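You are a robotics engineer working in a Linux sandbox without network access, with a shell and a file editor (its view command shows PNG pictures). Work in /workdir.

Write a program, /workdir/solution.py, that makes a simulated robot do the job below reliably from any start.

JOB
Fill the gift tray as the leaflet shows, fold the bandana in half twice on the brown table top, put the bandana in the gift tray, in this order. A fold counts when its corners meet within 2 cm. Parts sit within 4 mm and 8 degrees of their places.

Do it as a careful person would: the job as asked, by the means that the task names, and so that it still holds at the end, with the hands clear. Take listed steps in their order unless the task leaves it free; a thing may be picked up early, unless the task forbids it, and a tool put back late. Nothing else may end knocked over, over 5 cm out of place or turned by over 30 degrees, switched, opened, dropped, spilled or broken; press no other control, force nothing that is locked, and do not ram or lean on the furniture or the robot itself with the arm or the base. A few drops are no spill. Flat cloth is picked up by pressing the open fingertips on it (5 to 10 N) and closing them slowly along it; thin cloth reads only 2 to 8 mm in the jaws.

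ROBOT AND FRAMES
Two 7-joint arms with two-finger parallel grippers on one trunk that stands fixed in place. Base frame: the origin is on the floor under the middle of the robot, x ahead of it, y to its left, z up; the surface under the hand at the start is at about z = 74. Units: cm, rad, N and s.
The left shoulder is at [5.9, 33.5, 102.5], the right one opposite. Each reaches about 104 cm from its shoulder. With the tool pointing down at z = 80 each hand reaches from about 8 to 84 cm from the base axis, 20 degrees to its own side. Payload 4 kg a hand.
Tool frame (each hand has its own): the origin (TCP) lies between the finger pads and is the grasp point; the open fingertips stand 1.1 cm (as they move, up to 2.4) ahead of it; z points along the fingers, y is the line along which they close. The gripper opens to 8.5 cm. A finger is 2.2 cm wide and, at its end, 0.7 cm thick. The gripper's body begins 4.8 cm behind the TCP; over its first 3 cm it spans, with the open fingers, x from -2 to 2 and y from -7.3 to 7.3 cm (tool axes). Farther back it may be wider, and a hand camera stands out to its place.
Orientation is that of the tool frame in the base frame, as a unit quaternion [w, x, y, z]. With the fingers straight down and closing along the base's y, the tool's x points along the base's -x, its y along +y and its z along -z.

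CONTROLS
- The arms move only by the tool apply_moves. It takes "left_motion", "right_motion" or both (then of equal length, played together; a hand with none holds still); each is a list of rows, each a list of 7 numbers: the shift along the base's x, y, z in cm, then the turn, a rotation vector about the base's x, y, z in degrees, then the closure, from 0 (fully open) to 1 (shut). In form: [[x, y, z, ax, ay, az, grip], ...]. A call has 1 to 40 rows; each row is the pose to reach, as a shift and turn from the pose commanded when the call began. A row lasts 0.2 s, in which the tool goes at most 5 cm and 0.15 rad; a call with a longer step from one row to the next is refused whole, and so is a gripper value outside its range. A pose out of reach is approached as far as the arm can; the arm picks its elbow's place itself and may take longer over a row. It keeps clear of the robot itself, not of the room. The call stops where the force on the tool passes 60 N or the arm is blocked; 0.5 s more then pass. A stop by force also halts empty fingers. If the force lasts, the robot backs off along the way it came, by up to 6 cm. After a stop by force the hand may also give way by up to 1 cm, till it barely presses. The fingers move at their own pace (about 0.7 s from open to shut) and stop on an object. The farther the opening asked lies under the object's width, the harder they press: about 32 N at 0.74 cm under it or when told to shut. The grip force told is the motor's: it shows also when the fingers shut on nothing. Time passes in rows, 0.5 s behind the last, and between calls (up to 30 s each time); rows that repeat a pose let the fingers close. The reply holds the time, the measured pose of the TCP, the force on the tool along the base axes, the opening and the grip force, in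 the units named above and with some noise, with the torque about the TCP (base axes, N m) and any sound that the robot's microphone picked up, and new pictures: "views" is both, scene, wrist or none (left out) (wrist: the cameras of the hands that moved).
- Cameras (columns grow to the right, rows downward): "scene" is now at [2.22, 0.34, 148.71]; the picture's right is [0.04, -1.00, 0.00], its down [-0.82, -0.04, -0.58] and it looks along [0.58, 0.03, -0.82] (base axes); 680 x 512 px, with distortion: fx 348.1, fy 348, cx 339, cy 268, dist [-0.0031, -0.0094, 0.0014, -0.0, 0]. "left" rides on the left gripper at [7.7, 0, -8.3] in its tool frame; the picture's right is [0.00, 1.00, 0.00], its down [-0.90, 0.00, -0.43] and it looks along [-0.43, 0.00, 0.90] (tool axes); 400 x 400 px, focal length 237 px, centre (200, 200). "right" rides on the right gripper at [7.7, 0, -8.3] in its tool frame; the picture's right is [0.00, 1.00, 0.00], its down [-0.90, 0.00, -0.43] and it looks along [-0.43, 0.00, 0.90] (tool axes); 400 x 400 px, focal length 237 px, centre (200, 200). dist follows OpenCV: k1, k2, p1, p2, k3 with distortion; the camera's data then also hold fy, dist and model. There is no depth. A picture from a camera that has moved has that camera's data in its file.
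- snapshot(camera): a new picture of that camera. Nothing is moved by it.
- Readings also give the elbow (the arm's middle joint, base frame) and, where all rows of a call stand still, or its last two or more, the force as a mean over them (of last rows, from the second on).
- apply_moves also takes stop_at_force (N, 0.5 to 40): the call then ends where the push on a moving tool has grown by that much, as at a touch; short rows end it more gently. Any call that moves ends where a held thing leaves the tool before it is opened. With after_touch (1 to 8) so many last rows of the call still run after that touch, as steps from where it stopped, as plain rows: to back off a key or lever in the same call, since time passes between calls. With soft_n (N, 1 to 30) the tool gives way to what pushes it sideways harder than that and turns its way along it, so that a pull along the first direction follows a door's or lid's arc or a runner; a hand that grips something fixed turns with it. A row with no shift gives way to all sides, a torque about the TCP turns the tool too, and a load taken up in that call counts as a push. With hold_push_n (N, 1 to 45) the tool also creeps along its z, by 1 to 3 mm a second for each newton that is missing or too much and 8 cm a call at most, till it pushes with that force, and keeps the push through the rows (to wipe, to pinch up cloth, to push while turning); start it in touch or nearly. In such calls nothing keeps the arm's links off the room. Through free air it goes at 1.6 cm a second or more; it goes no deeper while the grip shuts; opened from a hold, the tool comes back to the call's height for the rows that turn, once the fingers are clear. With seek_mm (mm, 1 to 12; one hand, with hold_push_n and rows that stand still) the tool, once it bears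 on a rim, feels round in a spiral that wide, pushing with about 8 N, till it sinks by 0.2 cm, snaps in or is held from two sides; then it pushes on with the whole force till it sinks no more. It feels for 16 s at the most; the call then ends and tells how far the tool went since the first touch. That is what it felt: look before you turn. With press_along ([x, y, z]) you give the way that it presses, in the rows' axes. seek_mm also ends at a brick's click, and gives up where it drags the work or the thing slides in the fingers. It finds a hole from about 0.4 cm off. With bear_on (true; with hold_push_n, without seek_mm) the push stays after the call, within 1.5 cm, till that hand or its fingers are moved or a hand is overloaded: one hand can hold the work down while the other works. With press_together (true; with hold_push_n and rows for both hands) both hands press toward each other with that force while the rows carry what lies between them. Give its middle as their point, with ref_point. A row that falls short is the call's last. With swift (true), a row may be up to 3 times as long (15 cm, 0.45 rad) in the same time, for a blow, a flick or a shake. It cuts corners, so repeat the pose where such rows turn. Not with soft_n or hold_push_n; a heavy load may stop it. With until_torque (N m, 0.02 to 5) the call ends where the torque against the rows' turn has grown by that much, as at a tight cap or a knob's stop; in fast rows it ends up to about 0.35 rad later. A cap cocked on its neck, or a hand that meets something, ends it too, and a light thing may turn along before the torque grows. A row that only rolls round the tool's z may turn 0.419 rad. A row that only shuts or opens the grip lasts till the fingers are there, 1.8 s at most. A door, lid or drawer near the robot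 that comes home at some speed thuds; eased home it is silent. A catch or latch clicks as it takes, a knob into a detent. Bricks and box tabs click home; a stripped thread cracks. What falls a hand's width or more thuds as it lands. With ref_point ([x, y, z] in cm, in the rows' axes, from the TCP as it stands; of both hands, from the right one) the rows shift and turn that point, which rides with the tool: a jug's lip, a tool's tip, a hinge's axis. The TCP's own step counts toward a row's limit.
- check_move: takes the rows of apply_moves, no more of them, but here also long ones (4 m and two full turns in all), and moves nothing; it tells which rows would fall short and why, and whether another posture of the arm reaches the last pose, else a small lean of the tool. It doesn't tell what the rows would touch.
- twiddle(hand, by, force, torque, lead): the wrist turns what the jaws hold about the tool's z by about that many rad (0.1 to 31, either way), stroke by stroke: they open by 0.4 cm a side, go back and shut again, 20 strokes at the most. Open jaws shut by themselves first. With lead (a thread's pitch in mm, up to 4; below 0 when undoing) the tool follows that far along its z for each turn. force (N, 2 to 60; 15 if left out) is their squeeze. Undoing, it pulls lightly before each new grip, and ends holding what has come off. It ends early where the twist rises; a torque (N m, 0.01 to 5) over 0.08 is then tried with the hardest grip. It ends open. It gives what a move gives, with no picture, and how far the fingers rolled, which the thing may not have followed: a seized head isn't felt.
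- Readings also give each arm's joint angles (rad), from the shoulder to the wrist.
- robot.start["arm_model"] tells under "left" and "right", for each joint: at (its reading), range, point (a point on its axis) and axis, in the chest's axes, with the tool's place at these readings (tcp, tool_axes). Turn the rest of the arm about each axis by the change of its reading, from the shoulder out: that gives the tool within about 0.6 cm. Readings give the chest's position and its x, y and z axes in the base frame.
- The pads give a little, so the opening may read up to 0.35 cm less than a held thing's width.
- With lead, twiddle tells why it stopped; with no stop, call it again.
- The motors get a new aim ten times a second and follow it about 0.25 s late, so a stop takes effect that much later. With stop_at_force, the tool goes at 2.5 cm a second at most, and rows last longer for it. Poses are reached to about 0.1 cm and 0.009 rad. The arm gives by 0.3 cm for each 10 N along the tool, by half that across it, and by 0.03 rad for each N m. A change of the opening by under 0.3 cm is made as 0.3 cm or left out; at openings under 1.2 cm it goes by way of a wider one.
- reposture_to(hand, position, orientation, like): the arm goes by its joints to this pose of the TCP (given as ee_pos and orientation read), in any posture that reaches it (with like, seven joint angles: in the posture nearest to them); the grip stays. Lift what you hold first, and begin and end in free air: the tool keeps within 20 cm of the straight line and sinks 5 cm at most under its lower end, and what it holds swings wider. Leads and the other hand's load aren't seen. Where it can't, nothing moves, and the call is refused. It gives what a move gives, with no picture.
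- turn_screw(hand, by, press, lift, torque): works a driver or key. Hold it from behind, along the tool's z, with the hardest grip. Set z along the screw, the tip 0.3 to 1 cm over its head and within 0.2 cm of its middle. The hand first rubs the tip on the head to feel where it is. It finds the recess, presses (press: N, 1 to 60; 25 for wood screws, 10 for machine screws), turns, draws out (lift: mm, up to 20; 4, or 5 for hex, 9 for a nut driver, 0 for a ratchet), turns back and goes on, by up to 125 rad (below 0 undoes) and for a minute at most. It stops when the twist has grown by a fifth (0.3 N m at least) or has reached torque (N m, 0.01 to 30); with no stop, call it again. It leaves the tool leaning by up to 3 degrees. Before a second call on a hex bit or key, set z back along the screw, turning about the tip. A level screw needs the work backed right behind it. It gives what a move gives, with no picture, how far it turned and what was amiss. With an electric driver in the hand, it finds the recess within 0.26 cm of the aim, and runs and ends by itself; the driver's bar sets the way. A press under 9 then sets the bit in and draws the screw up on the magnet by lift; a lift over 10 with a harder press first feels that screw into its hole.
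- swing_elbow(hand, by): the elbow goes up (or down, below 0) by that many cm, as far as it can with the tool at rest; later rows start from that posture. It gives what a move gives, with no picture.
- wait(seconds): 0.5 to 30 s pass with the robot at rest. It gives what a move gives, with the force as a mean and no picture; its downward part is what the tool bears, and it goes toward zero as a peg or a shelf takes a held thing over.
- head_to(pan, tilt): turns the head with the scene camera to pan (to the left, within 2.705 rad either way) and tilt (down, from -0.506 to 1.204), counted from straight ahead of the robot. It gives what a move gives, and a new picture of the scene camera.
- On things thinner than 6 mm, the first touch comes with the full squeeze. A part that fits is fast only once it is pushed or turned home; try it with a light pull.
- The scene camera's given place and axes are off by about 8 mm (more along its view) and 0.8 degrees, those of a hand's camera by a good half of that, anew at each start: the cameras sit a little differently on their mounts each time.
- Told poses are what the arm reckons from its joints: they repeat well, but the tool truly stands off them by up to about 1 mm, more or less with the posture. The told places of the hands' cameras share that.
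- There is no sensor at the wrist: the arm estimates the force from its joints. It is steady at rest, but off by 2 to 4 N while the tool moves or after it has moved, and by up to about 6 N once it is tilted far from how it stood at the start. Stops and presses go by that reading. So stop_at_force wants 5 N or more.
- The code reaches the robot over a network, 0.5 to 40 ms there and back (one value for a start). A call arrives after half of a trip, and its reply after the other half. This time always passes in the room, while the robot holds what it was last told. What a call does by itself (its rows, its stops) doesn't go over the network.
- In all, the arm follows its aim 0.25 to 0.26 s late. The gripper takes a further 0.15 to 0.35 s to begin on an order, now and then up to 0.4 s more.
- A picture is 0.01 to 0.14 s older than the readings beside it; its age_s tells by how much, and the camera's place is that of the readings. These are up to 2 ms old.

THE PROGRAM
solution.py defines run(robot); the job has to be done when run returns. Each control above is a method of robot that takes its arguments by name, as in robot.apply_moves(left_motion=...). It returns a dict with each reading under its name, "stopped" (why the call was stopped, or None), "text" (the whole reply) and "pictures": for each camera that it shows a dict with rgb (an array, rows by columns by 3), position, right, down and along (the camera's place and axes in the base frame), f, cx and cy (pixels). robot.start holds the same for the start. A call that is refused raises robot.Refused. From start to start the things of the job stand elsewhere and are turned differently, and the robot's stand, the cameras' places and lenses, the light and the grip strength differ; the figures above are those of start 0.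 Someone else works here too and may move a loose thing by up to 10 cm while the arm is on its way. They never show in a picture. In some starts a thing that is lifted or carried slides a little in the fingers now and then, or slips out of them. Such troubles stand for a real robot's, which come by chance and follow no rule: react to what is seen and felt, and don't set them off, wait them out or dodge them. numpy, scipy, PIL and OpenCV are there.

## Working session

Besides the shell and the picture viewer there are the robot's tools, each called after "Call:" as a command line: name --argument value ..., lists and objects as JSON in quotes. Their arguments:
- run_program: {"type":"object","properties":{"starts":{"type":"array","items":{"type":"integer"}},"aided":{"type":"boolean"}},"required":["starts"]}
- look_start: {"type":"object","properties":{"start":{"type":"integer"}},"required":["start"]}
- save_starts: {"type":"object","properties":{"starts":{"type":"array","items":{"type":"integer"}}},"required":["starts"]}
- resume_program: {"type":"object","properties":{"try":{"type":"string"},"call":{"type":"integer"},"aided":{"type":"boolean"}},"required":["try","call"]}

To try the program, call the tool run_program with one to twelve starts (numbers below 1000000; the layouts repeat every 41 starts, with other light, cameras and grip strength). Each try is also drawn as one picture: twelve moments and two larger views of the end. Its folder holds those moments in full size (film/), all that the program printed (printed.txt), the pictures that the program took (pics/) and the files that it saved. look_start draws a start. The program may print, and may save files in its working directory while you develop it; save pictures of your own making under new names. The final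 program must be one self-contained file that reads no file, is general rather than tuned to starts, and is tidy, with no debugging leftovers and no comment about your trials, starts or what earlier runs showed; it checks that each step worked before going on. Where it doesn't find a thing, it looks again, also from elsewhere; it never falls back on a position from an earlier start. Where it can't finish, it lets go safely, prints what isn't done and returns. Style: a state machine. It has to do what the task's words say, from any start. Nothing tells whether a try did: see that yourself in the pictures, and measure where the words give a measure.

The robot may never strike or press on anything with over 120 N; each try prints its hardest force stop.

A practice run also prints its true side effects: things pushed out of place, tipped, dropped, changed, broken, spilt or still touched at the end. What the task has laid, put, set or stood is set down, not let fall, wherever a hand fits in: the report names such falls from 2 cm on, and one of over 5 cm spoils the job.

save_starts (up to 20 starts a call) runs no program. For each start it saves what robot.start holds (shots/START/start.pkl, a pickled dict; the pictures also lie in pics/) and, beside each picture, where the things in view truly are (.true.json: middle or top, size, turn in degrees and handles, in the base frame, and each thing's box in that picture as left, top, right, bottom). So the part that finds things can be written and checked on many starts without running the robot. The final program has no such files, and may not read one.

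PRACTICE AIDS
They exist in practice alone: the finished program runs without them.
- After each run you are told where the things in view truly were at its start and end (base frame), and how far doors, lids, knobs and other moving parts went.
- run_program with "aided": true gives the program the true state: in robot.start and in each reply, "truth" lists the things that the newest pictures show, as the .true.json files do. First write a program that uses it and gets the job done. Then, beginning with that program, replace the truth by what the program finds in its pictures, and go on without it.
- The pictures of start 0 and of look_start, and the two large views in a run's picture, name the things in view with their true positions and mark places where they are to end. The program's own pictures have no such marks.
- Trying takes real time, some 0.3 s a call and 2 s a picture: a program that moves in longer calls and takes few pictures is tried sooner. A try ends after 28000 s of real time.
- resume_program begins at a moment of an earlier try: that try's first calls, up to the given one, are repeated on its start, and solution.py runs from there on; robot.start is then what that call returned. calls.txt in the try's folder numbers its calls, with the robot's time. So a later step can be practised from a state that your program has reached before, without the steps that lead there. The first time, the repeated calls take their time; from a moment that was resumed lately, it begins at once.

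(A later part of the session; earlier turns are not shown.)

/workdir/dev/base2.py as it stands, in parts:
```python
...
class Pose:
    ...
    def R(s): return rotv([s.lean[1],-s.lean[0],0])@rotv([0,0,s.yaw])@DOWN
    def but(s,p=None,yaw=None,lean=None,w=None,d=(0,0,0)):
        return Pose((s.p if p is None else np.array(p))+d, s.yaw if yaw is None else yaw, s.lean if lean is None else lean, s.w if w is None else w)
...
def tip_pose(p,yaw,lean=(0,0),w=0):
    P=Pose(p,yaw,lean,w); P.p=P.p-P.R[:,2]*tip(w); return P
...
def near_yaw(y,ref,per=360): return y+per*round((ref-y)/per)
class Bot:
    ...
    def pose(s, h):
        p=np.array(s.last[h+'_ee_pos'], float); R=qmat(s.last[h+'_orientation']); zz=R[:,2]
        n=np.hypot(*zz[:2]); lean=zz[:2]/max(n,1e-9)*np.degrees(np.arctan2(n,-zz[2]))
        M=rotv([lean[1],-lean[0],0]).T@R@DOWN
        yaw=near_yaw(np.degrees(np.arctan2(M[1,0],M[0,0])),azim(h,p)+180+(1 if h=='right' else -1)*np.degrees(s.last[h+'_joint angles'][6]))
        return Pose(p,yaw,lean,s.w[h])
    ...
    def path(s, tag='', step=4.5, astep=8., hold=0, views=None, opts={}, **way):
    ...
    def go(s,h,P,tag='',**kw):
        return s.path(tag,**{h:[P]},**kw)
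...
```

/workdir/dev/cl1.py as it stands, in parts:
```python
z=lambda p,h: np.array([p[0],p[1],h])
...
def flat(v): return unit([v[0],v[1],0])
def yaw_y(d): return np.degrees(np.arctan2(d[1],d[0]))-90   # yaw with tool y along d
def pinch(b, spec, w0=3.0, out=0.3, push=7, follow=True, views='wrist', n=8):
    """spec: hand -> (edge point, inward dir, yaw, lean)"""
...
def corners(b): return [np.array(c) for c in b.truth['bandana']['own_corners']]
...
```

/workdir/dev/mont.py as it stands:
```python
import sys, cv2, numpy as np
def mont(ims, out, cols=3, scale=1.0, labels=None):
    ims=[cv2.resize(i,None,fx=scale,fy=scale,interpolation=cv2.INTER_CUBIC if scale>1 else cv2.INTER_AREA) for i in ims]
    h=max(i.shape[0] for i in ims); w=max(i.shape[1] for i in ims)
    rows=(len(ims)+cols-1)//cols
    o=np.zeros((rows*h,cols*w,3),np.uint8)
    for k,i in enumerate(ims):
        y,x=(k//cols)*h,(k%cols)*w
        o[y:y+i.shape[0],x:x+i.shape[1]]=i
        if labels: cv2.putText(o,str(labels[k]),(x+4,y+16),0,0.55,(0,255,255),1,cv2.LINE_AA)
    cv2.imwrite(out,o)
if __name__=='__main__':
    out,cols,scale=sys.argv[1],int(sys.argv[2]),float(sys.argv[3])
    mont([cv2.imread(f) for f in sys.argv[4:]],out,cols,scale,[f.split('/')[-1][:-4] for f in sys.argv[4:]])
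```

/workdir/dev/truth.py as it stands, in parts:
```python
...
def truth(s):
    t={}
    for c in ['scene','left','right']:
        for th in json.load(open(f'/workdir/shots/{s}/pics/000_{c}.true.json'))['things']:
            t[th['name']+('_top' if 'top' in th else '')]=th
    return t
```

Call:
run_program --starts '[37,28]' --aided true

```text
start 37: the program ran to its end; ended at 37 s after 14 calls; force stops 0; side effects: bandana is still touched; picture: runs/009_start37/film.png
truly, at the start (base frame, cm): gift tray middle [53.6, -57.9, 75.5], turned -106.0 degrees; divider bar middle [74.1, -32.9, 75.8], turned 89.0 degrees; velvet insert middle [51.1, -29.4, 77.3], turned 89.0 degrees; yellow miniature middle [46.9, -11.0, 76.5], turned -26.0 degrees; green miniature middle [37.6, -13.6, 76.5], turned 32.0 degrees; blue miniature middle [51.4, -15.0, 76.5], turned -166.0 degrees; pink miniature middle [75.7, -17.1, 76.5], turned -95.0 degrees; hand cream pot middle [62.9, -22.0, 75.6], turned 36.0 degrees; gold scarf ring middle [43.2, -30.0, 74.7], turned -146.0 degrees; silver scarf ring middle [38.0, -37.1, 74.7], turned -43.0 degrees; bandana middle [54.8, 12.7, 74.2], its own corners [[38.6, 28.9, 74.2], [38.2, -2.9, 74.1], [70.8, -4.2, 74.3], [71.6, 28.9, 74.1]], 93% lying open; brown table top top [70.5, -18.0, 74.0], turned -90.0 degrees; gift tray top [50.0, -56.9, 74.4], turned -106.0 degrees
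truly, at the end (base frame, cm): gift tray middle [53.6, -57.9, 75.5], turned -106.0 degrees; divider bar middle [74.1, -32.9, 75.8], turned 89.0 degrees; velvet insert middle [51.1, -29.4, 77.3], turned 89.0 degrees; yellow miniature middle [46.9, -11.0, 76.5], turned -26.0 degrees; green miniature middle [37.6, -13.6, 76.5], turned 32.0 degrees; pink miniature middle [75.7, -17.1, 76.5], turned -95.0 degrees; hand cream pot middle [62.9, -22.0, 75.6], turned 36.0 degrees; gold scarf ring middle [43.2, -30.0, 74.7], turned -146.0 degrees; silver scarf ring middle [38.0, -37.1, 74.7], turned -43.0 degrees; bandana middle [45.6, 17.0, 76.4], its own corners [[39.1, 29.2, 74.2], [35.0, 8.5, 74.1], [39.4, 16.6, 86.9], [39.3, 29.4, 75.9]], 34% lying open; brown table top top [70.5, -18.0, 74.0], turned -90.0 degrees; gift tray top [50.0, -56.9, 74.4], turned -106.0 degrees
 -1.0] w 3.05 gf 0.0 q7 -1.9
press    l t12.4 (14s) p [68.97 26.78 76.58] err   F [2.1, -0.9, 6.9] w 0.24 gf 21.1 q7 -1.2
press    r t12.4 (14s) p [68.39 -1.94 76.56] err   F [1.3, -1.1, 7.3] w 0.24 gf 20.6 q7 -1.9
mid      l t16.9 (21s) p [50.32 27.12 87.51] err [-0.22 -0.01 -0.52]  F [-0.1, 0.6, 1.7] w 0.24 gf 21.2 q7 -0.9
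mid      r t16.9 (21s) p [49.83 -1.61 87.44] err [-0.28 -0.02 -0.59]  F [0.6, 0.7, -0.7] w 0.24 gf 20.5 q7 -2.0
end      l t19.4 (16s) p [40.87 27.37 77.44] err [0.1  0.06 0.06]  F [-1.2, -2.2, 1.6] w 0.24 gf 20.8 q7 -0.2
end      r t19.4 (16s) p [40.37 -1.46 77.36] err [-0.04 -0.06 -0.02]  F [-0.7, 0.0, 0.7] w 0.24 gf 20.7 q7 -2.1
open     l t20.9 (5s) p [40.88 27.37 77.45] err [0.01 0.   0.01]  F [-1.0, -2.0, 1.3] w 3.56 gf 0.1 q7 -0.2
open     r t20.9 (5s) p [40.41 -1.41 77.38] err [0.04 0.05 0.02]  F [0.3, -0.4, 0.2] w 3.56 gf 0.1 q7 -2.1
up       l t22.6 (6s) p [41.24 27.33 87.99] err [-0.04  0.03 -0.01]  F [0.1, -0.7, -0.1] w 8.53 gf 0.0 q7 -1.0
up       r t22.6 (6s) p [40.93 -1.46 88.08] err [ 0.01 -0.05  0.08]  F [-0.6, -0.3, 1.0] w 8.53 gf 0.1 q7 -2.2
    cloth [[39.1, 29.2, 74.2], [38.3, -3.0, 74.1], [38.5, -3.6, 75.7], [39.3, 29.5, 75.9]] open 0.48 top 75.9 {}
away     l t24.4 (2s) p [45.02 49.96 97.96] err [ 0.02 -0.04 -0.04]  F [0.1, -0.6, 0.1] w 8.53 gf 0.1 q7 -0.6
over     r t27.3 (2s) p [45.84 -1.86 86.18] err [-0.02  0.02 -0.09]  F [-1.6, -0.5, -0.1] w 4.0 gf 0.1 q7 -0.8
near     r t28.4 (1s) p [45.91 -1.88 76.73] err [ 0.05  0.   -0.04]  F [0.3, 0.2, 1.4] w 4.0 gf 0.0 q7 -0.8
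press    r t31.5 (9s) p [46.06  0.07 76.6 ] err   F [0.7, -2.3, 7.2] w 0.24 gf 39.1 q7 -0.8
    cloth [[39.1, 29.2, 74.2], [38.8, -2.8, 74.1], [39.8, -3.4, 75.7], [39.3, 29.5, 75.9]] open 0.47 top 75.9 {}
mid      r t35.8 (19s) p [46.26 17.34 87.82] err [-0.12  0.07 -0.42]  F [0.5, -0.2, -0.3] w 0.24 gf 38.5 q7 -1.0
    cloth [[39.1, 29.2, 74.2], [35.4, 5.6, 74.1], [39.6, 13.9, 87.5], [39.3, 29.5, 75.9]] open 0.36 top 87.5 {}
end      r t36.9 (6s) p [46.44 19.42 87.43] err [-0.11 -6.98  9.74]  F [0.1, 0.0, -0.1] w 0.24 gf 38.8 q7 -1.0
    cloth [[39.1, 29.2, 74.2], [35.0, 8.5, 74.1], [39.4, 16.6, 86.9], [39.3, 29.4, 75.9]] open 0.34 top 86.9 {}
['left_joint angles: [0.361, 0.534, 1.189, 1.693, -0.517, 1.274, -0.63]', 'right_joint angles: [0.969, 1.349, 0.012, 0.031, 0.12, 1.948, -0.956]', 'right hand out of reach, approached as far as the arm can: row 2 (row 2: joint 4 at its end (1 is at the shoulder); short by 1.6 cm and 0.017 rad)']
ERR short

start 28: the program ran to its end; ended at 38 s after 14 calls; force stops 0; side effects: bandana is still touched; picture: runs/009_start28/film.png
truly, at the start (base frame, cm): gift tray middle [60.9, -59.2, 75.5], turned 15.0 degrees; divider bar middle [65.5, -20.8, 75.8], turned -94.0 degrees; velvet insert middle [57.9, -20.5, 77.3], turned -85.0 degrees; yellow miniature middle [71.6, -23.2, 76.5], turned -43.0 degrees; green miniature middle [72.9, -16.8, 76.5], turned -63.0 degrees; blue miniature middle [41.6, -27.0, 76.5], turned 179.0 degrees; pink miniature middle [71.8, -34.1, 76.5], turned 1.0 degrees; hand cream pot middle [56.0, -35.0, 75.6], turned -75.0 degrees; gold scarf ring middle [44.1, -21.5, 74.7], turned 140.0 degrees; silver scarf ring middle [50.2, -25.8, 74.7], turned 91.0 degrees;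 bandana middle [54.0, 12.0, 74.2], its own corners [[36.5, 26.8, 74.2], [38.8, -4.9, 74.1], [71.3, -3.5, 74.3], [69.5, 29.5, 74.1]], 94% lying open; brown table top top [70.5, -18.0, 74.0], turned -90.0 degrees; gift tray top [61.9, -62.9, 74.4], turned 15.0 degrees
truly, at the end (base frame, cm): gift tray middle [60.9, -59.2, 75.5], turned 15.0 degrees; divider bar middle [65.5, -20.8, 75.8], turned -94.0 degrees; velvet insert middle [57.9, -20.5, 77.3], turned -85.0 degrees; yellow miniature middle [71.6, -23.2, 76.5], turned -43.0 degrees; green miniature middle [72.9, -16.8, 76.5], turned -63.0 degrees; blue miniature middle [41.6, -27.0, 76.5], turned 179.0 degrees; pink miniature middle [71.8, -34.1, 76.5], turned 1.0 degrees; hand cream pot middle [56.0, -35.0, 75.6], turned -75.0 degrees; silver scarf ring middle [50.2, -25.8, 74.7], turned 91.0 degrees; bandana middle [44.8, 16.4, 76.0], its own corners [[37.0, 27.4, 74.2], [34.3, 8.8, 74.2], [38.5, 18.0, 85.6], [38.1, 27.7, 75.8]], 34% lying open; brown table top top [70.5, -18.0, 74.0], turned -90.0 degrees; gift tray top [61.9, -62.9, 74.4], turned 15.0 degrees
4, 0.7] w 4.0 gf 0.1 q7 -1.9
press    l t13.4 (15s) p [66.22 27.06 76.54] err   F [2.4, -0.4, 6.4] w 0.49 gf 7.0 q7 -1.1
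press    r t13.4 (15s) p [67.79 -1.54 76.57] err   F [3.0, -0.2, 6.3] w 0.29 gf 8.6 q7 -2.0
mid      l t17.6 (20s) p [48.93 25.97 87.52] err [-0.26 -0.04 -0.53]  F [1.0, -1.6, 0.6] w 0.23 gf 32.0 q7 -1.0
mid      r t17.6 (20s) p [50.83 -2.59 87.56] err [-0.26 -0.02 -0.49]  F [2.0, -0.3, 0.0] w 0.29 gf 7.9 q7 -2.1
end      l t19.7 (13s) p [40.21 25.56 77.38] err [ 0.    0.1  -0.05]  F [0.4, -0.7, 0.8] w 0.23 gf 31.8 q7 -0.8
end      r t19.7 (13s) p [42.29 -2.9  77.59] err [0.01 0.21 0.16]  F [0.1, -0.1, 5.8] w 0.29 gf 8.7 q7 -2.1
open     l t21.6 (8s) p [40.24 25.53 77.42] err [ 0.03 -0.03  0.04]  F [0.4, -1.0, 0.6] w 3.53 gf 0.0 q7 -0.8
open     r t21.6 (8s) p [42.28 -2.88 77.6 ] err [-0.01  0.02  0.01]  F [1.4, -1.3, 0.6] w 3.47 gf 0.1 q7 -2.1
up       l t23.5 (6s) p [40.24 25.44 87.94] err [ 0.03 -0.02 -0.06]  F [0.6, -0.4, -1.0] w 8.48 gf 0.0 q7 -1.0
up       r t23.5 (6s) p [42.31 -3.3  87.78] err [ 0.03 -0.19 -0.22]  F [0.8, -0.6, 0.8] w 8.51 gf 0.1 q7 -2.1
    cloth [[37.0, 27.4, 74.2], [39.0, -5.2, 74.1], [40.1, -5.5, 75.7], [38.2, 27.8, 75.8]] open 0.49 top 75.8 {}
away     l t25.4 (2s) p [44.99 50.01 98.02] err [-0.01  0.01  0.02]  F [-0.6, -1.0, -0.2] w 8.48 gf 0.0 q7 -0.6
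over     r t28.3 (2s) p [46.86 -3.39 86.23] err [-0.01 -0.08 -0.04]  F [1.2, 0.6, 0.7] w 4.03 gf 0.0 q7 -0.8
near     r t29.4 (1s) p [46.85 -3.27 76.76] err [-0.02  0.04 -0.01]  F [2.3, -0.4, 2.1] w 4.03 gf 0.2 q7 -0.8
press    r t32.5 (12s) p [46.82 -1.34 76.59] err   F [0.0, -3.7, 7.9] w 0.32 gf 7.7 q7 -0.8
    cloth [[37.0, 27.4, 74.2], [39.3, -5.0, 74.1], [41.0, -5.2, 75.6], [38.1, 27.7, 75.8]] open 0.48 top 75.8 {}
mid      r t36.9 (15s) p [45.67 16.06 87.88] err [-0.08  0.02 -0.36]  F [1.4, -0.9, 0.4] w 0.29 gf 6.3 q7 -1.0
    cloth [[37.0, 27.4, 74.2], [35.3, 4.6, 74.1], [39.4, 12.4, 87.4], [38.1, 27.7, 75.8]] open 0.36 top 87.4 {}
end      r t38.2 (7s) p [45.42 20.26 86.25] err [ 0.24 -5.02  8.56]  F [0.9, -1.1, 0.8] w 0.29 gf 6.0 q7 -0.9
    cloth [[37.0, 27.4, 74.2], [34.3, 8.8, 74.2], [38.5, 18.0, 85.6], [38.1, 27.7, 75.8]] open 0.34 top 85.6 {}
['left_joint angles: [0.391, 0.574, 1.276, 1.693, -0.572, 1.311, -0.571]', 'right_joint angles: [0.998, 1.37, -0.148, 0.033, 0.302, 1.936, -0.904]', 'right hand out of reach, approached as far as the arm can: row 3 (row 3: joint 4 at its end (1 is at the shoulder); short by 1.3 cm and 0.017 rad)']
ERR short
```

```bash
cd /workdir; for s in 37 28; do ls runs/009_start$s/pics/*.png | xargs -n1 basename | tr '\n' ' '; echo; done; P=runs/009_start37/pics; Q=runs/009_start28/pics; python3 dev/mont.py tmp/a.png 4 1.1 $(ls $P/*_{left,right}.png | grep -v 000_ | sort | head -4) $(ls $Q/*_{left,right}.png | grep -v 000_ | sort| head -4) $(ls runs/008_start37/pics/*_{left,right}.png | grep -v 000_ | sort| head -4)
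```

```text
000_left.png 000_right.png 000_scene.png 010_left.png 010_right.png 010_scene.png 015_right.png 016_right.png 016_scene.png 017_right.png 017_scene.png 
000_left.png 000_right.png 000_scene.png 011_left.png 011_right.png 011_scene.png 016_right.png 017_right.png 017_scene.png 018_right.png 018_scene.png 
```

View /workdir/tmp/a.png

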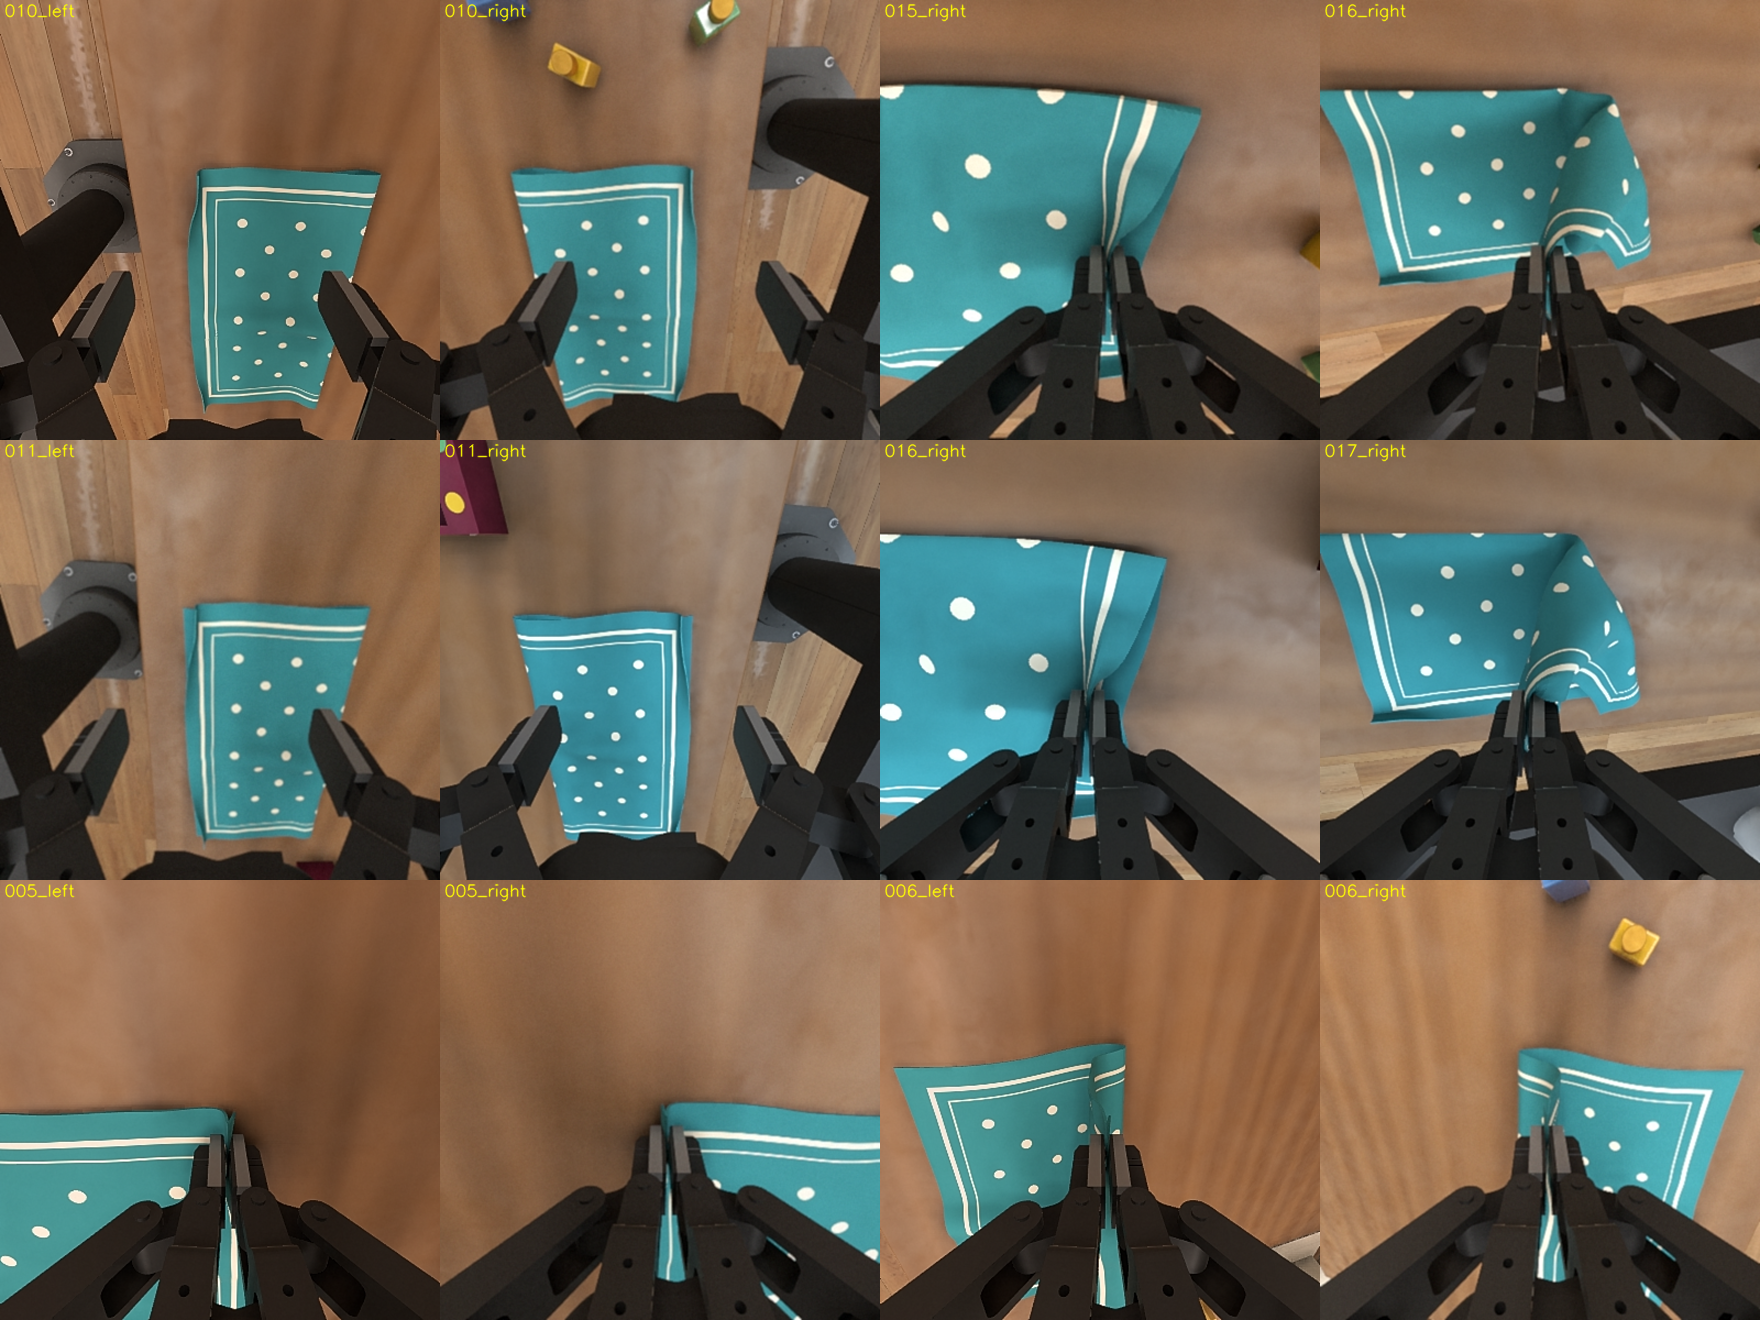

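```bash
cd /workdir; cat runs/009_start37/calls.txt | head -10; cat dev/base2.py dev/cl1.py > solution.py; cat >> solution.py <<'E'
def exp(b, robot):
    h='right'; f=np.array([0,1.,0])
    for (p,f,Y,w0,out,push,follow) in [([47,-3.3,74],f,180,5.5,-1.0,8,True),([47,9,74],f,180,7,0,10,False),([54.8,22,74],np.array([-1.,0,0]),90,5,0.6,8,True)]:
        pinch(b,{h:(np.array(p,float),f,Y,(0,0))},w0,out,push=push,follow=follow,views=None,n=10)
        P=b.pose(h)
        b.go(h,P.but(d=(0,0,5)),'lift',step=1.5,views='wrist')
        b.go(h,P.but(d=(0,0,0.4)),'down',step=1.5)
        b.go(h,P.but(d=(0,0,0.4),w=w0),'open')
        b.go(h,P.but(d=(0,0,8),w=w0),'up',views='wrist')
E
```

```text
1 4.6 s apply_moves
2 8.0 s apply_moves
3 9.2 s apply_moves
4 12.4 s apply_moves
5 16.9 s apply_moves
6 19.4 s apply_moves
7 20.9 s apply_moves
8 22.6 s apply_moves
9 24.4 s apply_moves
10 27.3 s apply_moves
```

Call:
resume_program --try "009_start37" --call 9 --aided true

```text
start 37: the program ran to its end; ended at 66 s after 21 calls; force stops 0; side effects: none; picture: runs/010_start37/film.png
truly, at the start (base frame, cm): gift tray middle [53.6, -57.9, 75.5], turned -106.0 degrees; divider bar middle [74.1, -32.9, 75.8], turned 89.0 degrees; velvet insert middle [51.1, -29.4, 77.3], turned 89.0 degrees; yellow miniature middle [46.9, -11.0, 76.5], turned -26.0 degrees; green miniature middle [37.6, -13.6, 76.5], turned 32.0 degrees; blue miniature middle [51.4, -15.0, 76.5], turned -166.0 degrees; pink miniature middle [75.7, -17.1, 76.5], turned -95.0 degrees; hand cream pot middle [62.9, -22.0, 75.6], turned 36.0 degrees; gold scarf ring middle [43.2, -30.0, 74.7], turned -146.0 degrees; silver scarf ring middle [38.0, -37.1, 74.7], turned -43.0 degrees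; bandana middle [54.8, 12.7, 74.2], its own corners [[38.6, 28.9, 74.2], [38.2, -2.9, 74.1], [70.8, -4.2, 74.3], [71.6, 28.9, 74.1]], 93% lying open; brown table top top [70.5, -18.0, 74.0], turned -90.0 degrees; gift tray top [50.0, -56.9, 74.4], turned -106.0 degrees
truly, at the end (base frame, cm): gift tray middle [53.6, -57.9, 75.5], turned -106.0 degrees; divider bar middle [74.1, -32.9, 75.8], turned 89.0 degrees; velvet insert middle [51.1, -29.4, 77.3], turned 89.0 degrees; yellow miniature middle [46.9, -11.0, 76.5], turned -26.0 degrees; green miniature middle [37.6, -13.6, 76.5], turned 32.0 degrees; blue miniature middle [51.4, -15.0, 76.5], turned -166.0 degrees; pink miniature middle [75.7, -17.1, 76.5], turned -95.0 degrees; hand cream pot middle [62.9, -22.0, 75.6], turned 36.0 degrees; gold scarf ring middle [43.2, -30.0, 74.7], turned -146.0 degrees; silver scarf ring middle [38.0, -37.1, 74.7], turned -43.0 degrees; bandana middle [46.9, 13.9, 74.9], its own corners [[42.0, 29.0, 74.2], [38.7, 0.1, 74.1], [38.5, 0.1, 75.4], [42.9, 28.7, 75.7]], 39% lying open; brown table top top [70.5, -18.0, 74.0], turned -90.0 degrees; gift tray top [50.0, -56.9, 74.4], turned -106.0 degrees
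h [[38.9, 29.5, 74.2], [42.0, -1.7, 74.6], [40.6, -2.6, 79.1], [39.2, 29.7, 75.9]] open 0.44 top 80.3 {}
down     r t35.5 (4s) p [47.23  3.19 77.01] err [ 0.04  0.07 -0.06]  F [0.0, -0.7, 1.8] w 0.81 gf 37.4 q7 -0.8
open     r t36.7 (4s) p [47.19  3.09 77.14] err [ 0.   -0.03  0.07]  F [1.0, 0.3, -0.4] w 5.56 gf 0.3 q7 -0.8
up       r t37.6 (2s) p [47.16  3.09 84.67] err [-0.03 -0.03  0.  ]  F [-0.5, -0.2, -1.0] w 5.56 gf 0.0 q7 -0.8
    cloth [[38.9, 29.5, 74.2], [40.5, -2.9, 74.1], [39.4, -3.3, 74.6], [39.2, 29.7, 75.9]] open 0.46 top 76.8 {}
over     r t39.5 (2s) p [46.99 12.5  85.63] err [-0.01  0.   -0.01]  F [-0.4, -0.5, -0.7] w 7.05 gf 0.0 q7 -0.9
near     r t40.6 (2s) p [47.05 12.46 76.15] err [ 0.05 -0.04  0.01]  F [1.0, -0.8, 1.3] w 7.05 gf 0.1 q7 -0.9
press    r t46.1 (22s) p [47.23 12.79 76.61] err   F [0.7, 2.0, 9.1] w 0.73 gf 22.0 q7 -0.9
lift     r t48.2 (10s) p [46.95 12.46 80.74] err [-0.28 -0.33 -0.87]  F [0.1, -0.4, -0.5] w 0.59 gf 17.6 q7 -0.9
    cloth [[39.3, 25.5, 74.2], [39.0, 0.8, 74.1], [38.8, 1.1, 75.4], [39.5, 25.2, 75.7]] open 0.35 top 81.9 {}
down     r t49.4 (6s) p [47.46 12.81 77.21] err [0.23 0.02 0.2 ]  F [0.7, -1.5, 1.6] w 0.65 gf 17.7 q7 -0.9
open     r t50.6 (6s) p [47.   12.81 76.86] err [-0.23  0.02 -0.15]  F [1.5, -0.1, -0.3] w 6.99 gf 0.0 q7 -0.9
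up       r t51.5 (4s) p [47.27 12.81 84.65] err [0.04 0.02 0.04]  F [1.2, -0.7, -0.6] w 6.99 gf 0.1 q7 -0.9
    cloth [[39.0, 27.1, 74.2], [38.7, 0.1, 74.1], [38.5, 0.1, 75.4], [39.2, 26.8, 75.8]] open 0.39 top 78.7 {}
over     r t55.1 (4s) p [52.89 21.95 86.07] err [-0.01 -0.05 -0.05]  F [-1.1, 0.1, 0.1] w 4.89 gf 0.0 q7 -2.4
near     r t57.1 (4s) p [53.02 22.11 76.76] err [0.12 0.11 0.14]  F [0.5, 1.3, -0.6] w 4.89 gf 0.0 q7 -2.4
press    r t60.6 (14s) p [50.68 22.19 76.62] err   F [3.3, 1.0, 8.1] w 0.59 gf 5.5 q7 -2.4
lift     r t62.7 (7s) p [50.43 22.   80.75] err [-0.25 -0.19 -0.87]  F [-0.9, -0.2, 1.0] w 0.27 gf 38.7 q7 -2.4
    cloth [[41.8, 28.8, 74.2], [38.7, 0.1, 74.1], [38.5, 0.1, 75.4], [42.4, 28.4, 75.8]] open 0.35 top 80.9 {}
down     r t63.9 (4s) p [50.59 22.31 77.38] err [-0.09  0.12  0.36]  F [-0.4, 2.1, 2.5] w 0.27 gf 38.7 q7 -2.4
open     r t65.2 (4s) p [50.77 22.15 76.76] err [ 0.09 -0.04 -0.26]  F [-1.0, -0.8, -1.3] w 5.0 gf 0.0 q7 -2.4
up       r t66.2 (4s) p [50.64 22.11 84.58] err [-0.04 -0.08 -0.04]  F [-1.1, 0.4, 0.7] w 5.0 gf 0.1 q7 -2.4
    cloth [[42.0, 29.0, 74.2], [38.7, 0.1, 74.1], [38.5, 0.1, 75.4], [42.9, 28.7, 75.7]] open 0.39 top 79.1 {}
```

```bash
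cd /workdir; head -5 runs/010_start37/printed.txt; P=runs/010_start37/pics; python3 dev/mont.py tmp/a.png 3 1.1 $(ls $P/*_right.png | tail -6)
```

```text
over     r t27.9 (4s) p [47.    0.46 85.92] err [ 0.    0.01 -0.1 ]  F [-1.9, -1.1, -0.2] w 5.43 gf 0.1 q7 -0.8
near     r t29.0 (2s) p [47.01  0.45 76.55] err [ 0.01 -0.    0.03]  F [-0.7, -0.1, 0.3] w 5.43 gf 0.0 q7 -0.8
press    r t33.0 (15s) p [47.19  3.12 76.67] err   F [0.3, -2.9, 8.4] w 0.84 gf 39.0 q7 -0.8
lift     r t34.4 (7s) p [46.99  3.14 81.19] err [-0.2   0.02 -0.48]  F [0.1, -0.2, -1.0] w 0.81 gf 38.0 q7 -0.8
    cloth [[38.9, 29.5, 74.2], [42.0, -1.7, 74.6], [40.6, -2.6, 79.1], [39.2, 29.7, 75.9]] open 0.44 top 80.3 {}
```

View /workdir/tmp/a.png

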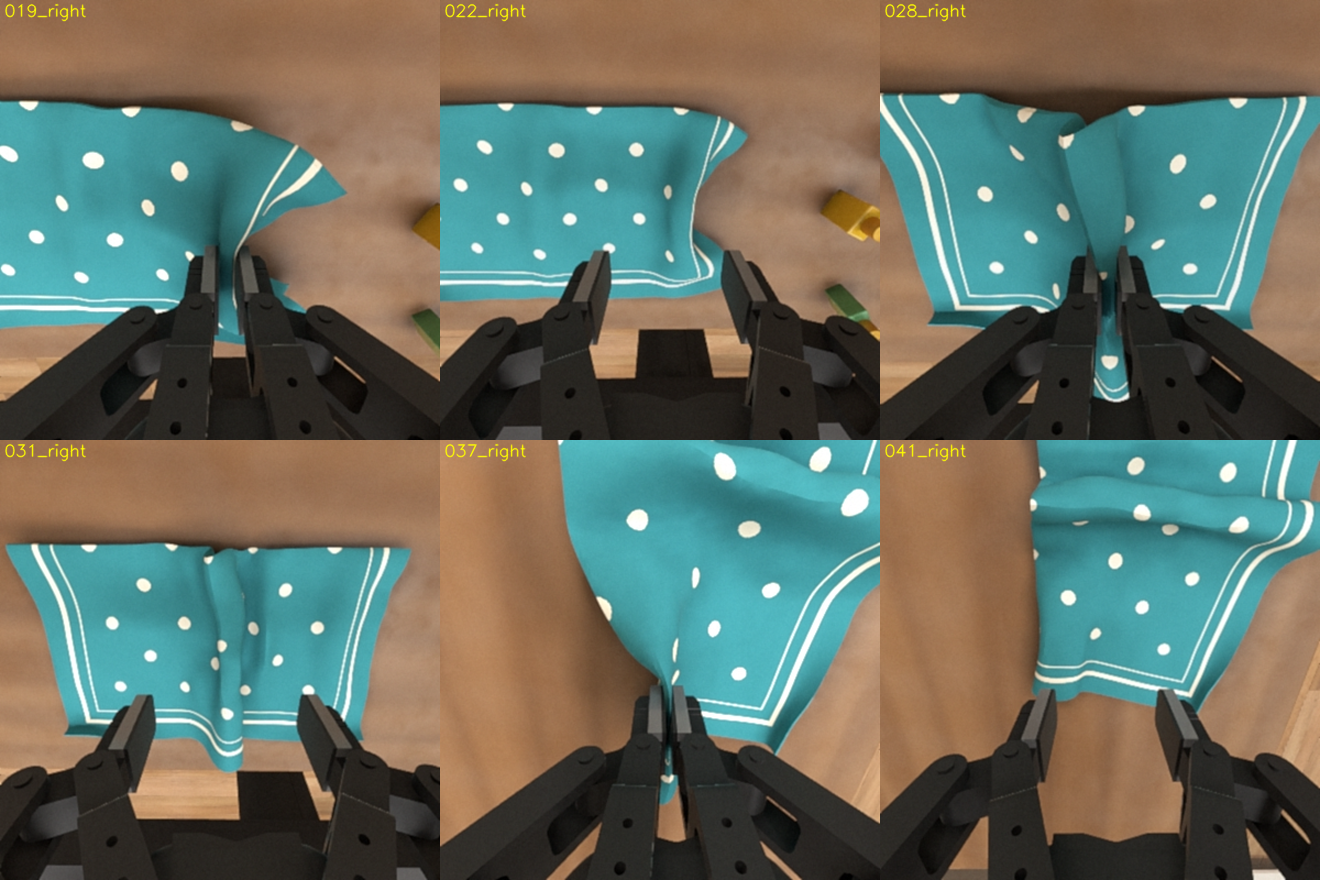

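```bash
cd /workdir; cat >> dev/cl1.py <<'E'
def drape(b, ends, d, Y, L, tilt=25, extra=1.5, floor=74., views=None, zend=0.9, w_open=3.0):
    """ends: hand -> where the fingertips end; d: drag direction"""
    def at(h,t):
        return tip_pose(z(ends[h]-d*(L+extra)*(1-t), floor+zend+(L-zend+0.5)*(1-t)),Y[h],-d*tilt*t,0)
    b.path('carry',step=3,hold=3,views=views,**{h:[b.pose(h).but(p=z(at(h,0).p,b.pose(h).p[2]),yaw=Y[h]),at(h,0)] for h in ends})
    b.path('drape',step=1.5,views=views,**{h:[at(h,t) for t in np.linspace(0.1,1,10)] for h in ends})
    b.path('open',**{h:[b.pose(h).but(w=w_open)] for h in ends})
    b.path('up',**{h:[b.pose(h).but(d=-b.pose(h).R[:,2]*4),Pose(z(ends[h]-d*8,92),Y[h],(0,0),8.5)] for h in ends},views='both')
def lift(b,hs,H,views=None):
    b.path('lift',step=2,views=views,**{h:[b.pose(h).but(p=z(b.pose(h).p,H))] for h in hs})
def mfold1(b,w0=4.,inb=4.,sgn=1,tilt=25):
    cs=corners(b); cs.sort(key=lambda c:c[0]); 
    A,B=sorted(cs[:2],key=lambda c:-c[1]); D,C=sorted(cs[2:],key=lambda c:-c[1])
    Lm=(A+D)/2; Rm=(B+C)/2; e=flat(Lm-Rm); f=np.array([e[1],-e[0],0])
    Y=dict(left=near_yaw(yaw_y(f),270,180),right=near_yaw(yaw_y(f),90,180))
    P=dict(left=Lm-e*inb,right=Rm+e*inb)
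    pinch(b,{h:(P[h],f,Y[h],(0,0)) for h in P},w0,w0/2,follow=False,views='wrist',push=8)
    lift(b,P,74+2.4+18,'both')
    drape(b,{h:P[h]+f*(sgn*8-2) for h in P},f*sgn,Y,16.5-w0/2,tilt)
def mfold2(b,w0=5.,frac=0.0,tilt=25):
    cs=corners(b); cs.sort(key=lambda c:c[1])
    S=(cs[0]+cs[1])/2; T=(cs[2]+cs[3])/2
    f=flat(T-S); e=np.array([f[1],-f[0],0]); c=np.array(b.truth['bandana']['centre'])
    p=(S+T)/2; p=p+e*((c-p)@e)*(1-frac)
    h='right'; Y={h:near_yaw(yaw_y(f),180,180)}
    b.go('left',Pose([45,50,98],270,(0,0),8.5),'away')
    pinch(b,{h:(p,f,Y[h],(0,0))},w0,w0/2,follow=False,views='wrist',push=8)
    lift(b,[h],74+2.4+18,'both')
    drape(b,{h:p-f*10},-f,Y,16.5-w0/2,tilt)
    return p-f*10,f,Y
def stow(b,p,f,Y,w0=4,out=1.0,tilt=20):
    h='right'
    pinch(b,{h:(p-f*1.5,f,Y[h],(0,0))},w0,out,follow=False,views='wrist',push=8)
    lift(b,[h],74+2.4+25,'both')
    t=b.truth['gift tray_top']; a=np.radians(t['yaw']); c=np.array(t['top']); d=np.array([np.sin(a),-np.cos(a),0])
    Y={h:near_yaw(yaw_y(d),180,180)}
    drape(b,{h:c+d*7},d,Y,15,tilt,extra=0,floor=74.4,w_open=2.0)
E
cat dev/base2.py dev/cl1.py > solution.py; cat >> solution.py <<'E'
def exp(b, robot):
    x=b.truth['bandana']['centre'][0]
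    if x==54.8: mfold1(b,sgn=1)
    elif x==54.0: mfold1(b,sgn=-1,inb=6,tilt=15)
    stow(b,*mfold2(b))
E
```

```text
(no output)
```

Call:
run_program --starts '[37,28]' --aided true

```text
start 37: the program ran to its end; ended at 30 s after 7 calls; force stops 0; side effects: bandana is still touched; picture: runs/011_start37/film.png
truly, at the start (base frame, cm): gift tray middle [53.6, -57.9, 75.5], turned -106.0 degrees; divider bar middle [74.1, -32.9, 75.8], turned 89.0 degrees; velvet insert middle [51.1, -29.4, 77.3], turned 89.0 degrees; yellow miniature middle [46.9, -11.0, 76.5], turned -26.0 degrees; green miniature middle [37.6, -13.6, 76.5], turned 32.0 degrees; blue miniature middle [51.4, -15.0, 76.5], turned -166.0 degrees; pink miniature middle [75.7, -17.1, 76.5], turned -95.0 degrees; hand cream pot middle [62.9, -22.0, 75.6], turned 36.0 degrees; gold scarf ring middle [43.2, -30.0, 74.7], turned -146.0 degrees; silver scarf ring middle [38.0, -37.1, 74.7], turned -43.0 degrees; bandana middle [54.8, 12.7, 74.2], its own corners [[38.6, 28.9, 74.2], [38.2, -2.9, 74.1], [70.8, -4.2, 74.3], [71.6, 28.9, 74.1]], 93% lying open; brown table top top [70.5, -18.0, 74.0], turned -90.0 degrees; gift tray top [50.0, -56.9, 74.4], turned -106.0 degrees
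truly, at the end (base frame, cm): gift tray middle [53.6, -57.9, 75.5], turned -106.0 degrees; divider bar middle [74.1, -32.9, 75.8], turned 89.0 degrees; velvet insert middle [51.1, -29.4, 77.3], turned 89.0 degrees; yellow miniature middle [46.9, -11.0, 76.5], turned -26.0 degrees; green miniature middle [37.6, -13.6, 76.5], turned 32.0 degrees; blue miniature middle [51.4, -15.0, 76.5], turned -166.0 degrees; hand cream pot middle [62.9, -22.0, 75.6], turned 36.0 degrees; gold scarf ring middle [43.2, -30.0, 74.7], turned -146.0 degrees; bandana middle [52.7, 12.9, 74.5], its own corners [[45.5, 30.0, 74.4], [44.2, -3.4, 74.1], [44.7, -3.7, 74.1], [46.4, 29.9, 74.1]], 48% lying open; gift tray top [50.0, -56.9, 74.4], turned -106.0 degrees
over     l t5.1 (6s) p [47.85 13.51 94.25] err [ 0.03  0.06 -0.  ]  F [-0.5, 0.0, 1.3] w 5.99 gf 0.0 q7 0.3
over     r t5.1 (6s) p [ 50.68 -17.65  94.56] err [-0.01  0.01 -0.02]  F [0.3, -1.3, 1.4] w 5.83 gf 0.1 q7 -2.3
over     l t8.9 (6s) p [55.01 24.86 86.21] err [-0.02 -0.04 -0.06]  F [-2.5, 0.2, 1.0] w 4.0 gf 0.0 q7 -1.0
over     r t8.9 (6s) p [54.57  0.43 86.29] err [-0.   -0.02  0.02]  F [-0.3, -1.2, -0.7] w 4.05 gf 0.0 q7 -2.0
near     l t10.2 (4s) p [54.95 24.85 76.83] err [-0.08 -0.05  0.06]  F [-0.3, -0.7, 1.0] w 4.0 gf 0.0 q7 -0.9
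near     r t10.2 (4s) p [54.52  0.42 76.7 ] err [-0.05 -0.03 -0.07]  F [0.1, -1.0, 0.1] w 4.05 gf 0.0 q7 -1.9
press    l t20.5 (43s) p [55.04 24.94 76.56] err   F [-2.5, -0.4, 8.5] w 0.19 gf 39.0 q7 -0.9
press    r t20.5 (43s) p [54.73  0.55 76.55] err   F [0.1, -0.2, 8.4] w 0.19 gf 39.0 q7 -1.9
    cloth [[40.3, 29.7, 74.2], [40.0, -3.4, 74.1], [69.4, -4.3, 74.3], [70.0, 29.4, 74.1]] open 0.88 top 76.9 {}
lift     l t22.8 (13s) p [55.   24.86 94.05] err [-0.04 -0.08 -0.35]  F [-0.1, -0.9, 0.1] w 0.19 gf 38.5 q7 -1.1
lift     r t22.8 (13s) p [54.61  0.39 93.88] err [-0.12 -0.16 -0.52]  F [0.9, -0.2, 0.3] w 0.19 gf 38.9 q7 -2.0
    cloth [[54.8, 29.5, 76.6], [53.9, -3.4, 76.1], [56.2, -3.7, 76.3], [56.9, 28.9, 76.4]] open 0.1 top 92.9 {}
carry    l t25.0 (8s) p [44.98 25.11 91.45] err [-0.05  0.02  0.02]  F [-0.2, 0.3, 1.3] w 0.19 gf 39.0 q7 -1.1
carry    r t25.0 (8s) p [44.51  0.68 91.43] err [-0.07  0.05 -0.  ]  F [0.7, -1.1, 0.2] w 0.19 gf 38.5 q7 -2.1
drape    l t29.7 (21s) p [61.25 24.78 77.77] err [-0.8   0.01  0.66]  F [-1.4, 0.6, 1.4] w 0.19 gf 39.2 q7 -1.3
drape    r t29.7 (21s) p [59.8   0.28 78.55] err [-1.8  -0.04  1.44]  F [-0.6, -1.2, -0.5] w 0.19 gf 39.0 q7 -2.1
['left_joint angles: [0.393, 1.292, 0.915, 0.789, -0.796, 1.747, -1.332]', 'right_joint angles: [0.475, 1.471, 0.342, 0.075, -0.531, 1.941, -2.08]', 'right hand out of reach, approached as far as the arm can: row 19 (row 19: joint 4 at its end (1 is at the shoulder); short by 1.2 cm and 0.017 rad)']
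ERR short

start 28: the program ran to its end; ended at 69 s after 24 calls; force stops 0; side effects: bandana is still touched; picture: runs/011_start28/film.png
truly, at the start (base frame, cm): gift tray middle [60.9, -59.2, 75.5], turned 15.0 degrees; divider bar middle [65.5, -20.8, 75.8], turned -94.0 degrees; velvet insert middle [57.9, -20.5, 77.3], turned -85.0 degrees; yellow miniature middle [71.6, -23.2, 76.5], turned -43.0 degrees; green miniature middle [72.9, -16.8, 76.5], turned -63.0 degrees; blue miniature middle [41.6, -27.0, 76.5], turned 179.0 degrees; pink miniature middle [71.8, -34.1, 76.5], turned 1.0 degrees; hand cream pot middle [56.0, -35.0, 75.6], turned -75.0 degrees; gold scarf ring middle [44.1, -21.5, 74.7], turned 140.0 degrees; silver scarf ring middle [50.2, -25.8, 74.7], turned 91.0 degrees; bandana middle [54.0, 12.0, 74.2], its own corners [[36.5, 26.8, 74.2], [38.8, -4.9, 74.1], [71.3, -3.5, 74.3], [69.5, 29.5, 74.1]], 94% lying open; brown table top top [70.5, -18.0, 74.0], turned -90.0 degrees; gift tray top [61.9, -62.9, 74.4], turned 15.0 degrees
truly, at the end (base frame, cm): gift tray middle [60.9, -59.2, 75.5], turned 15.0 degrees; divider bar middle [65.5, -20.8, 75.8], turned -94.0 degrees; velvet insert middle [57.9, -20.5, 77.3], turned -85.0 degrees; yellow miniature middle [71.6, -23.2, 76.5], turned -43.0 degrees; green miniature middle [72.9, -16.8, 76.5], turned -63.0 degrees; blue miniature middle [41.6, -27.0, 76.5], turned 179.0 degrees; pink miniature middle [71.8, -34.1, 76.5], turned 1.0 degrees; hand cream pot middle [56.0, -35.0, 75.6], turned -75.0 degrees; gold scarf ring middle [44.1, -21.5, 74.7], turned 140.0 degrees; silver scarf ring middle [50.2, -25.8, 74.7], turned 91.0 degrees; bandana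 middle [62.1, -61.3, 76.2], its own corners [[66.9, -51.3, 74.5], [67.2, -52.4, 74.5], [67.2, -55.3, 74.5], [67.5, -52.9, 76.2]], 21% lying open; brown table top top [70.5, -18.0, 74.0], turned -90.0 degrees; gift tray top [61.9, -62.9, 74.4], turned 15.0 degrees; leaflet middle [89.4, -33.8, 87.3], turned -83.0 degrees
76.1 {}
away     l t28.1 (2s) p [44.97 50.04 98.03] err [-0.03  0.04  0.03]  F [0.5, -0.7, -0.2] w 8.51 gf 0.2 q7 -0.5
over     r t31.1 (2s) p [51.28 11.95 86.13] err [-0.02  0.11  0.01]  F [0.7, -0.9, 1.4] w 5.0 gf 0.0 q7 -0.9
near     r t32.2 (2s) p [51.38 11.79 76.68] err [ 0.08 -0.05  0.06]  F [0.5, -0.6, 0.6] w 5.0 gf 0.0 q7 -0.9
press    r t36.1 (15s) p [51.39 12.   76.64] err   F [1.9, 0.7, 7.3] w 0.76 gf 19.0 q7 -0.9
    cloth [[58.1, 27.7, 74.1], [60.3, -2.3, 74.2], [60.5, -2.7, 74.5], [59.1, 26.7, 74.2]] open 0.43 top 77.8 {}
lift     r t38.4 (10s) p [51.35 11.78 93.87] err [-0.04 -0.22 -0.53]  F [0.6, -0.5, 0.3] w 0.43 gf 8.8 q7 -0.8
    cloth [[58.1, 15.9, 76.2], [59.1, 14.0, 76.2], [60.5, 11.7, 77.0], [57.6, 16.1, 77.5]] open 0.1 top 93.1 {}
carry    r t40.1 (6s) p [50.97 17.31 90.9 ] err [-0.01 -0.03 -0.03]  F [0.8, -0.7, 1.0] w 0.43 gf 8.8 q7 -0.9
drape    r t45.4 (23s) p [51.92  0.84 77.04] err [-0.03  0.   -0.07]  F [1.6, 0.4, 2.0] w 0.43 gf 8.9 q7 -0.4
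open     r t47.5 (6s) p [51.91  0.85 77.16] err [-0.01  0.01  0.12]  F [1.5, 0.0, 0.9] w 3.04 gf 0.1 q7 -0.4
up       r t49.2 (4s) p [51.46  9.75 91.95] err [ 0.04 -0.1  -0.05]  F [1.7, -0.6, -0.7] w 8.51 gf 0.1 q7 -0.8
    cloth [[58.7, 17.9, 74.3], [58.7, 17.8, 74.1], [59.8, 16.2, 74.1], [59.2, 16.3, 74.6]] open 0.26 top 78.4 {}
over     r t50.5 (1s) p [51.94  1.45 86.36] err [0.02 0.09 0.09]  F [0.5, 0.2, -0.2] w 4.0 gf 0.0 q7 -0.7
near     r t51.6 (2s) p [51.87  1.36 76.76] err [-0.05 -0.   -0.01]  F [1.3, -1.1, 0.2] w 4.0 gf 0.2 q7 -0.8
press    r t56.1 (15s) p [51.96  1.39 76.72] err   F [0.3, -2.8, 8.3] w 0.29 gf 31.3 q7 -0.8
    cloth [[58.7, 17.0, 74.3], [58.7, 17.0, 74.1], [59.9, 15.4, 74.1], [59.4, 14.4, 74.7]] open 0.25 top 78.2 {}
lift     r t59.2 (13s) p [ 51.82   1.38 100.99] err [-0.14 -0.01 -0.41]  F [0.8, -0.1, -0.9] w 0.29 gf 31.6 q7 -0.7
    cloth [[58.4, 1.9, 82.5], [58.5, 0.6, 82.4], [57.2, -0.7, 82.4], [59.0, 2.6, 85.6]] open 0.08 top 101.0 {}
carry    r t64.9 (28s) p [ 59.88 -55.2   92.41] err [ 0.05 -0.03  0.08]  F [-0.1, 0.1, 1.5] w 0.29 gf 31.6 q7 0.5
drape    r t68.8 (25s) p [ 63.04 -67.63  80.24] err [-0.89  2.84  2.65]  F [1.4, 0.9, 1.4] w 0.29 gf 31.8 q7 0.8
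['left_joint angles: [0.4, 0.59, 1.304, 1.695, -0.593, 1.323, -0.552]', 'right_joint angles: [-0.637, 1.443, -0.284, 0.072, 0.096, 1.84, 0.85]', 'right hand out of reach, approached as far as the arm can: row 17 (row 17: joint 4 at its end (1 is at the shoulder); short by 0.7 cm and 0.017 rad)']
ERR short
```

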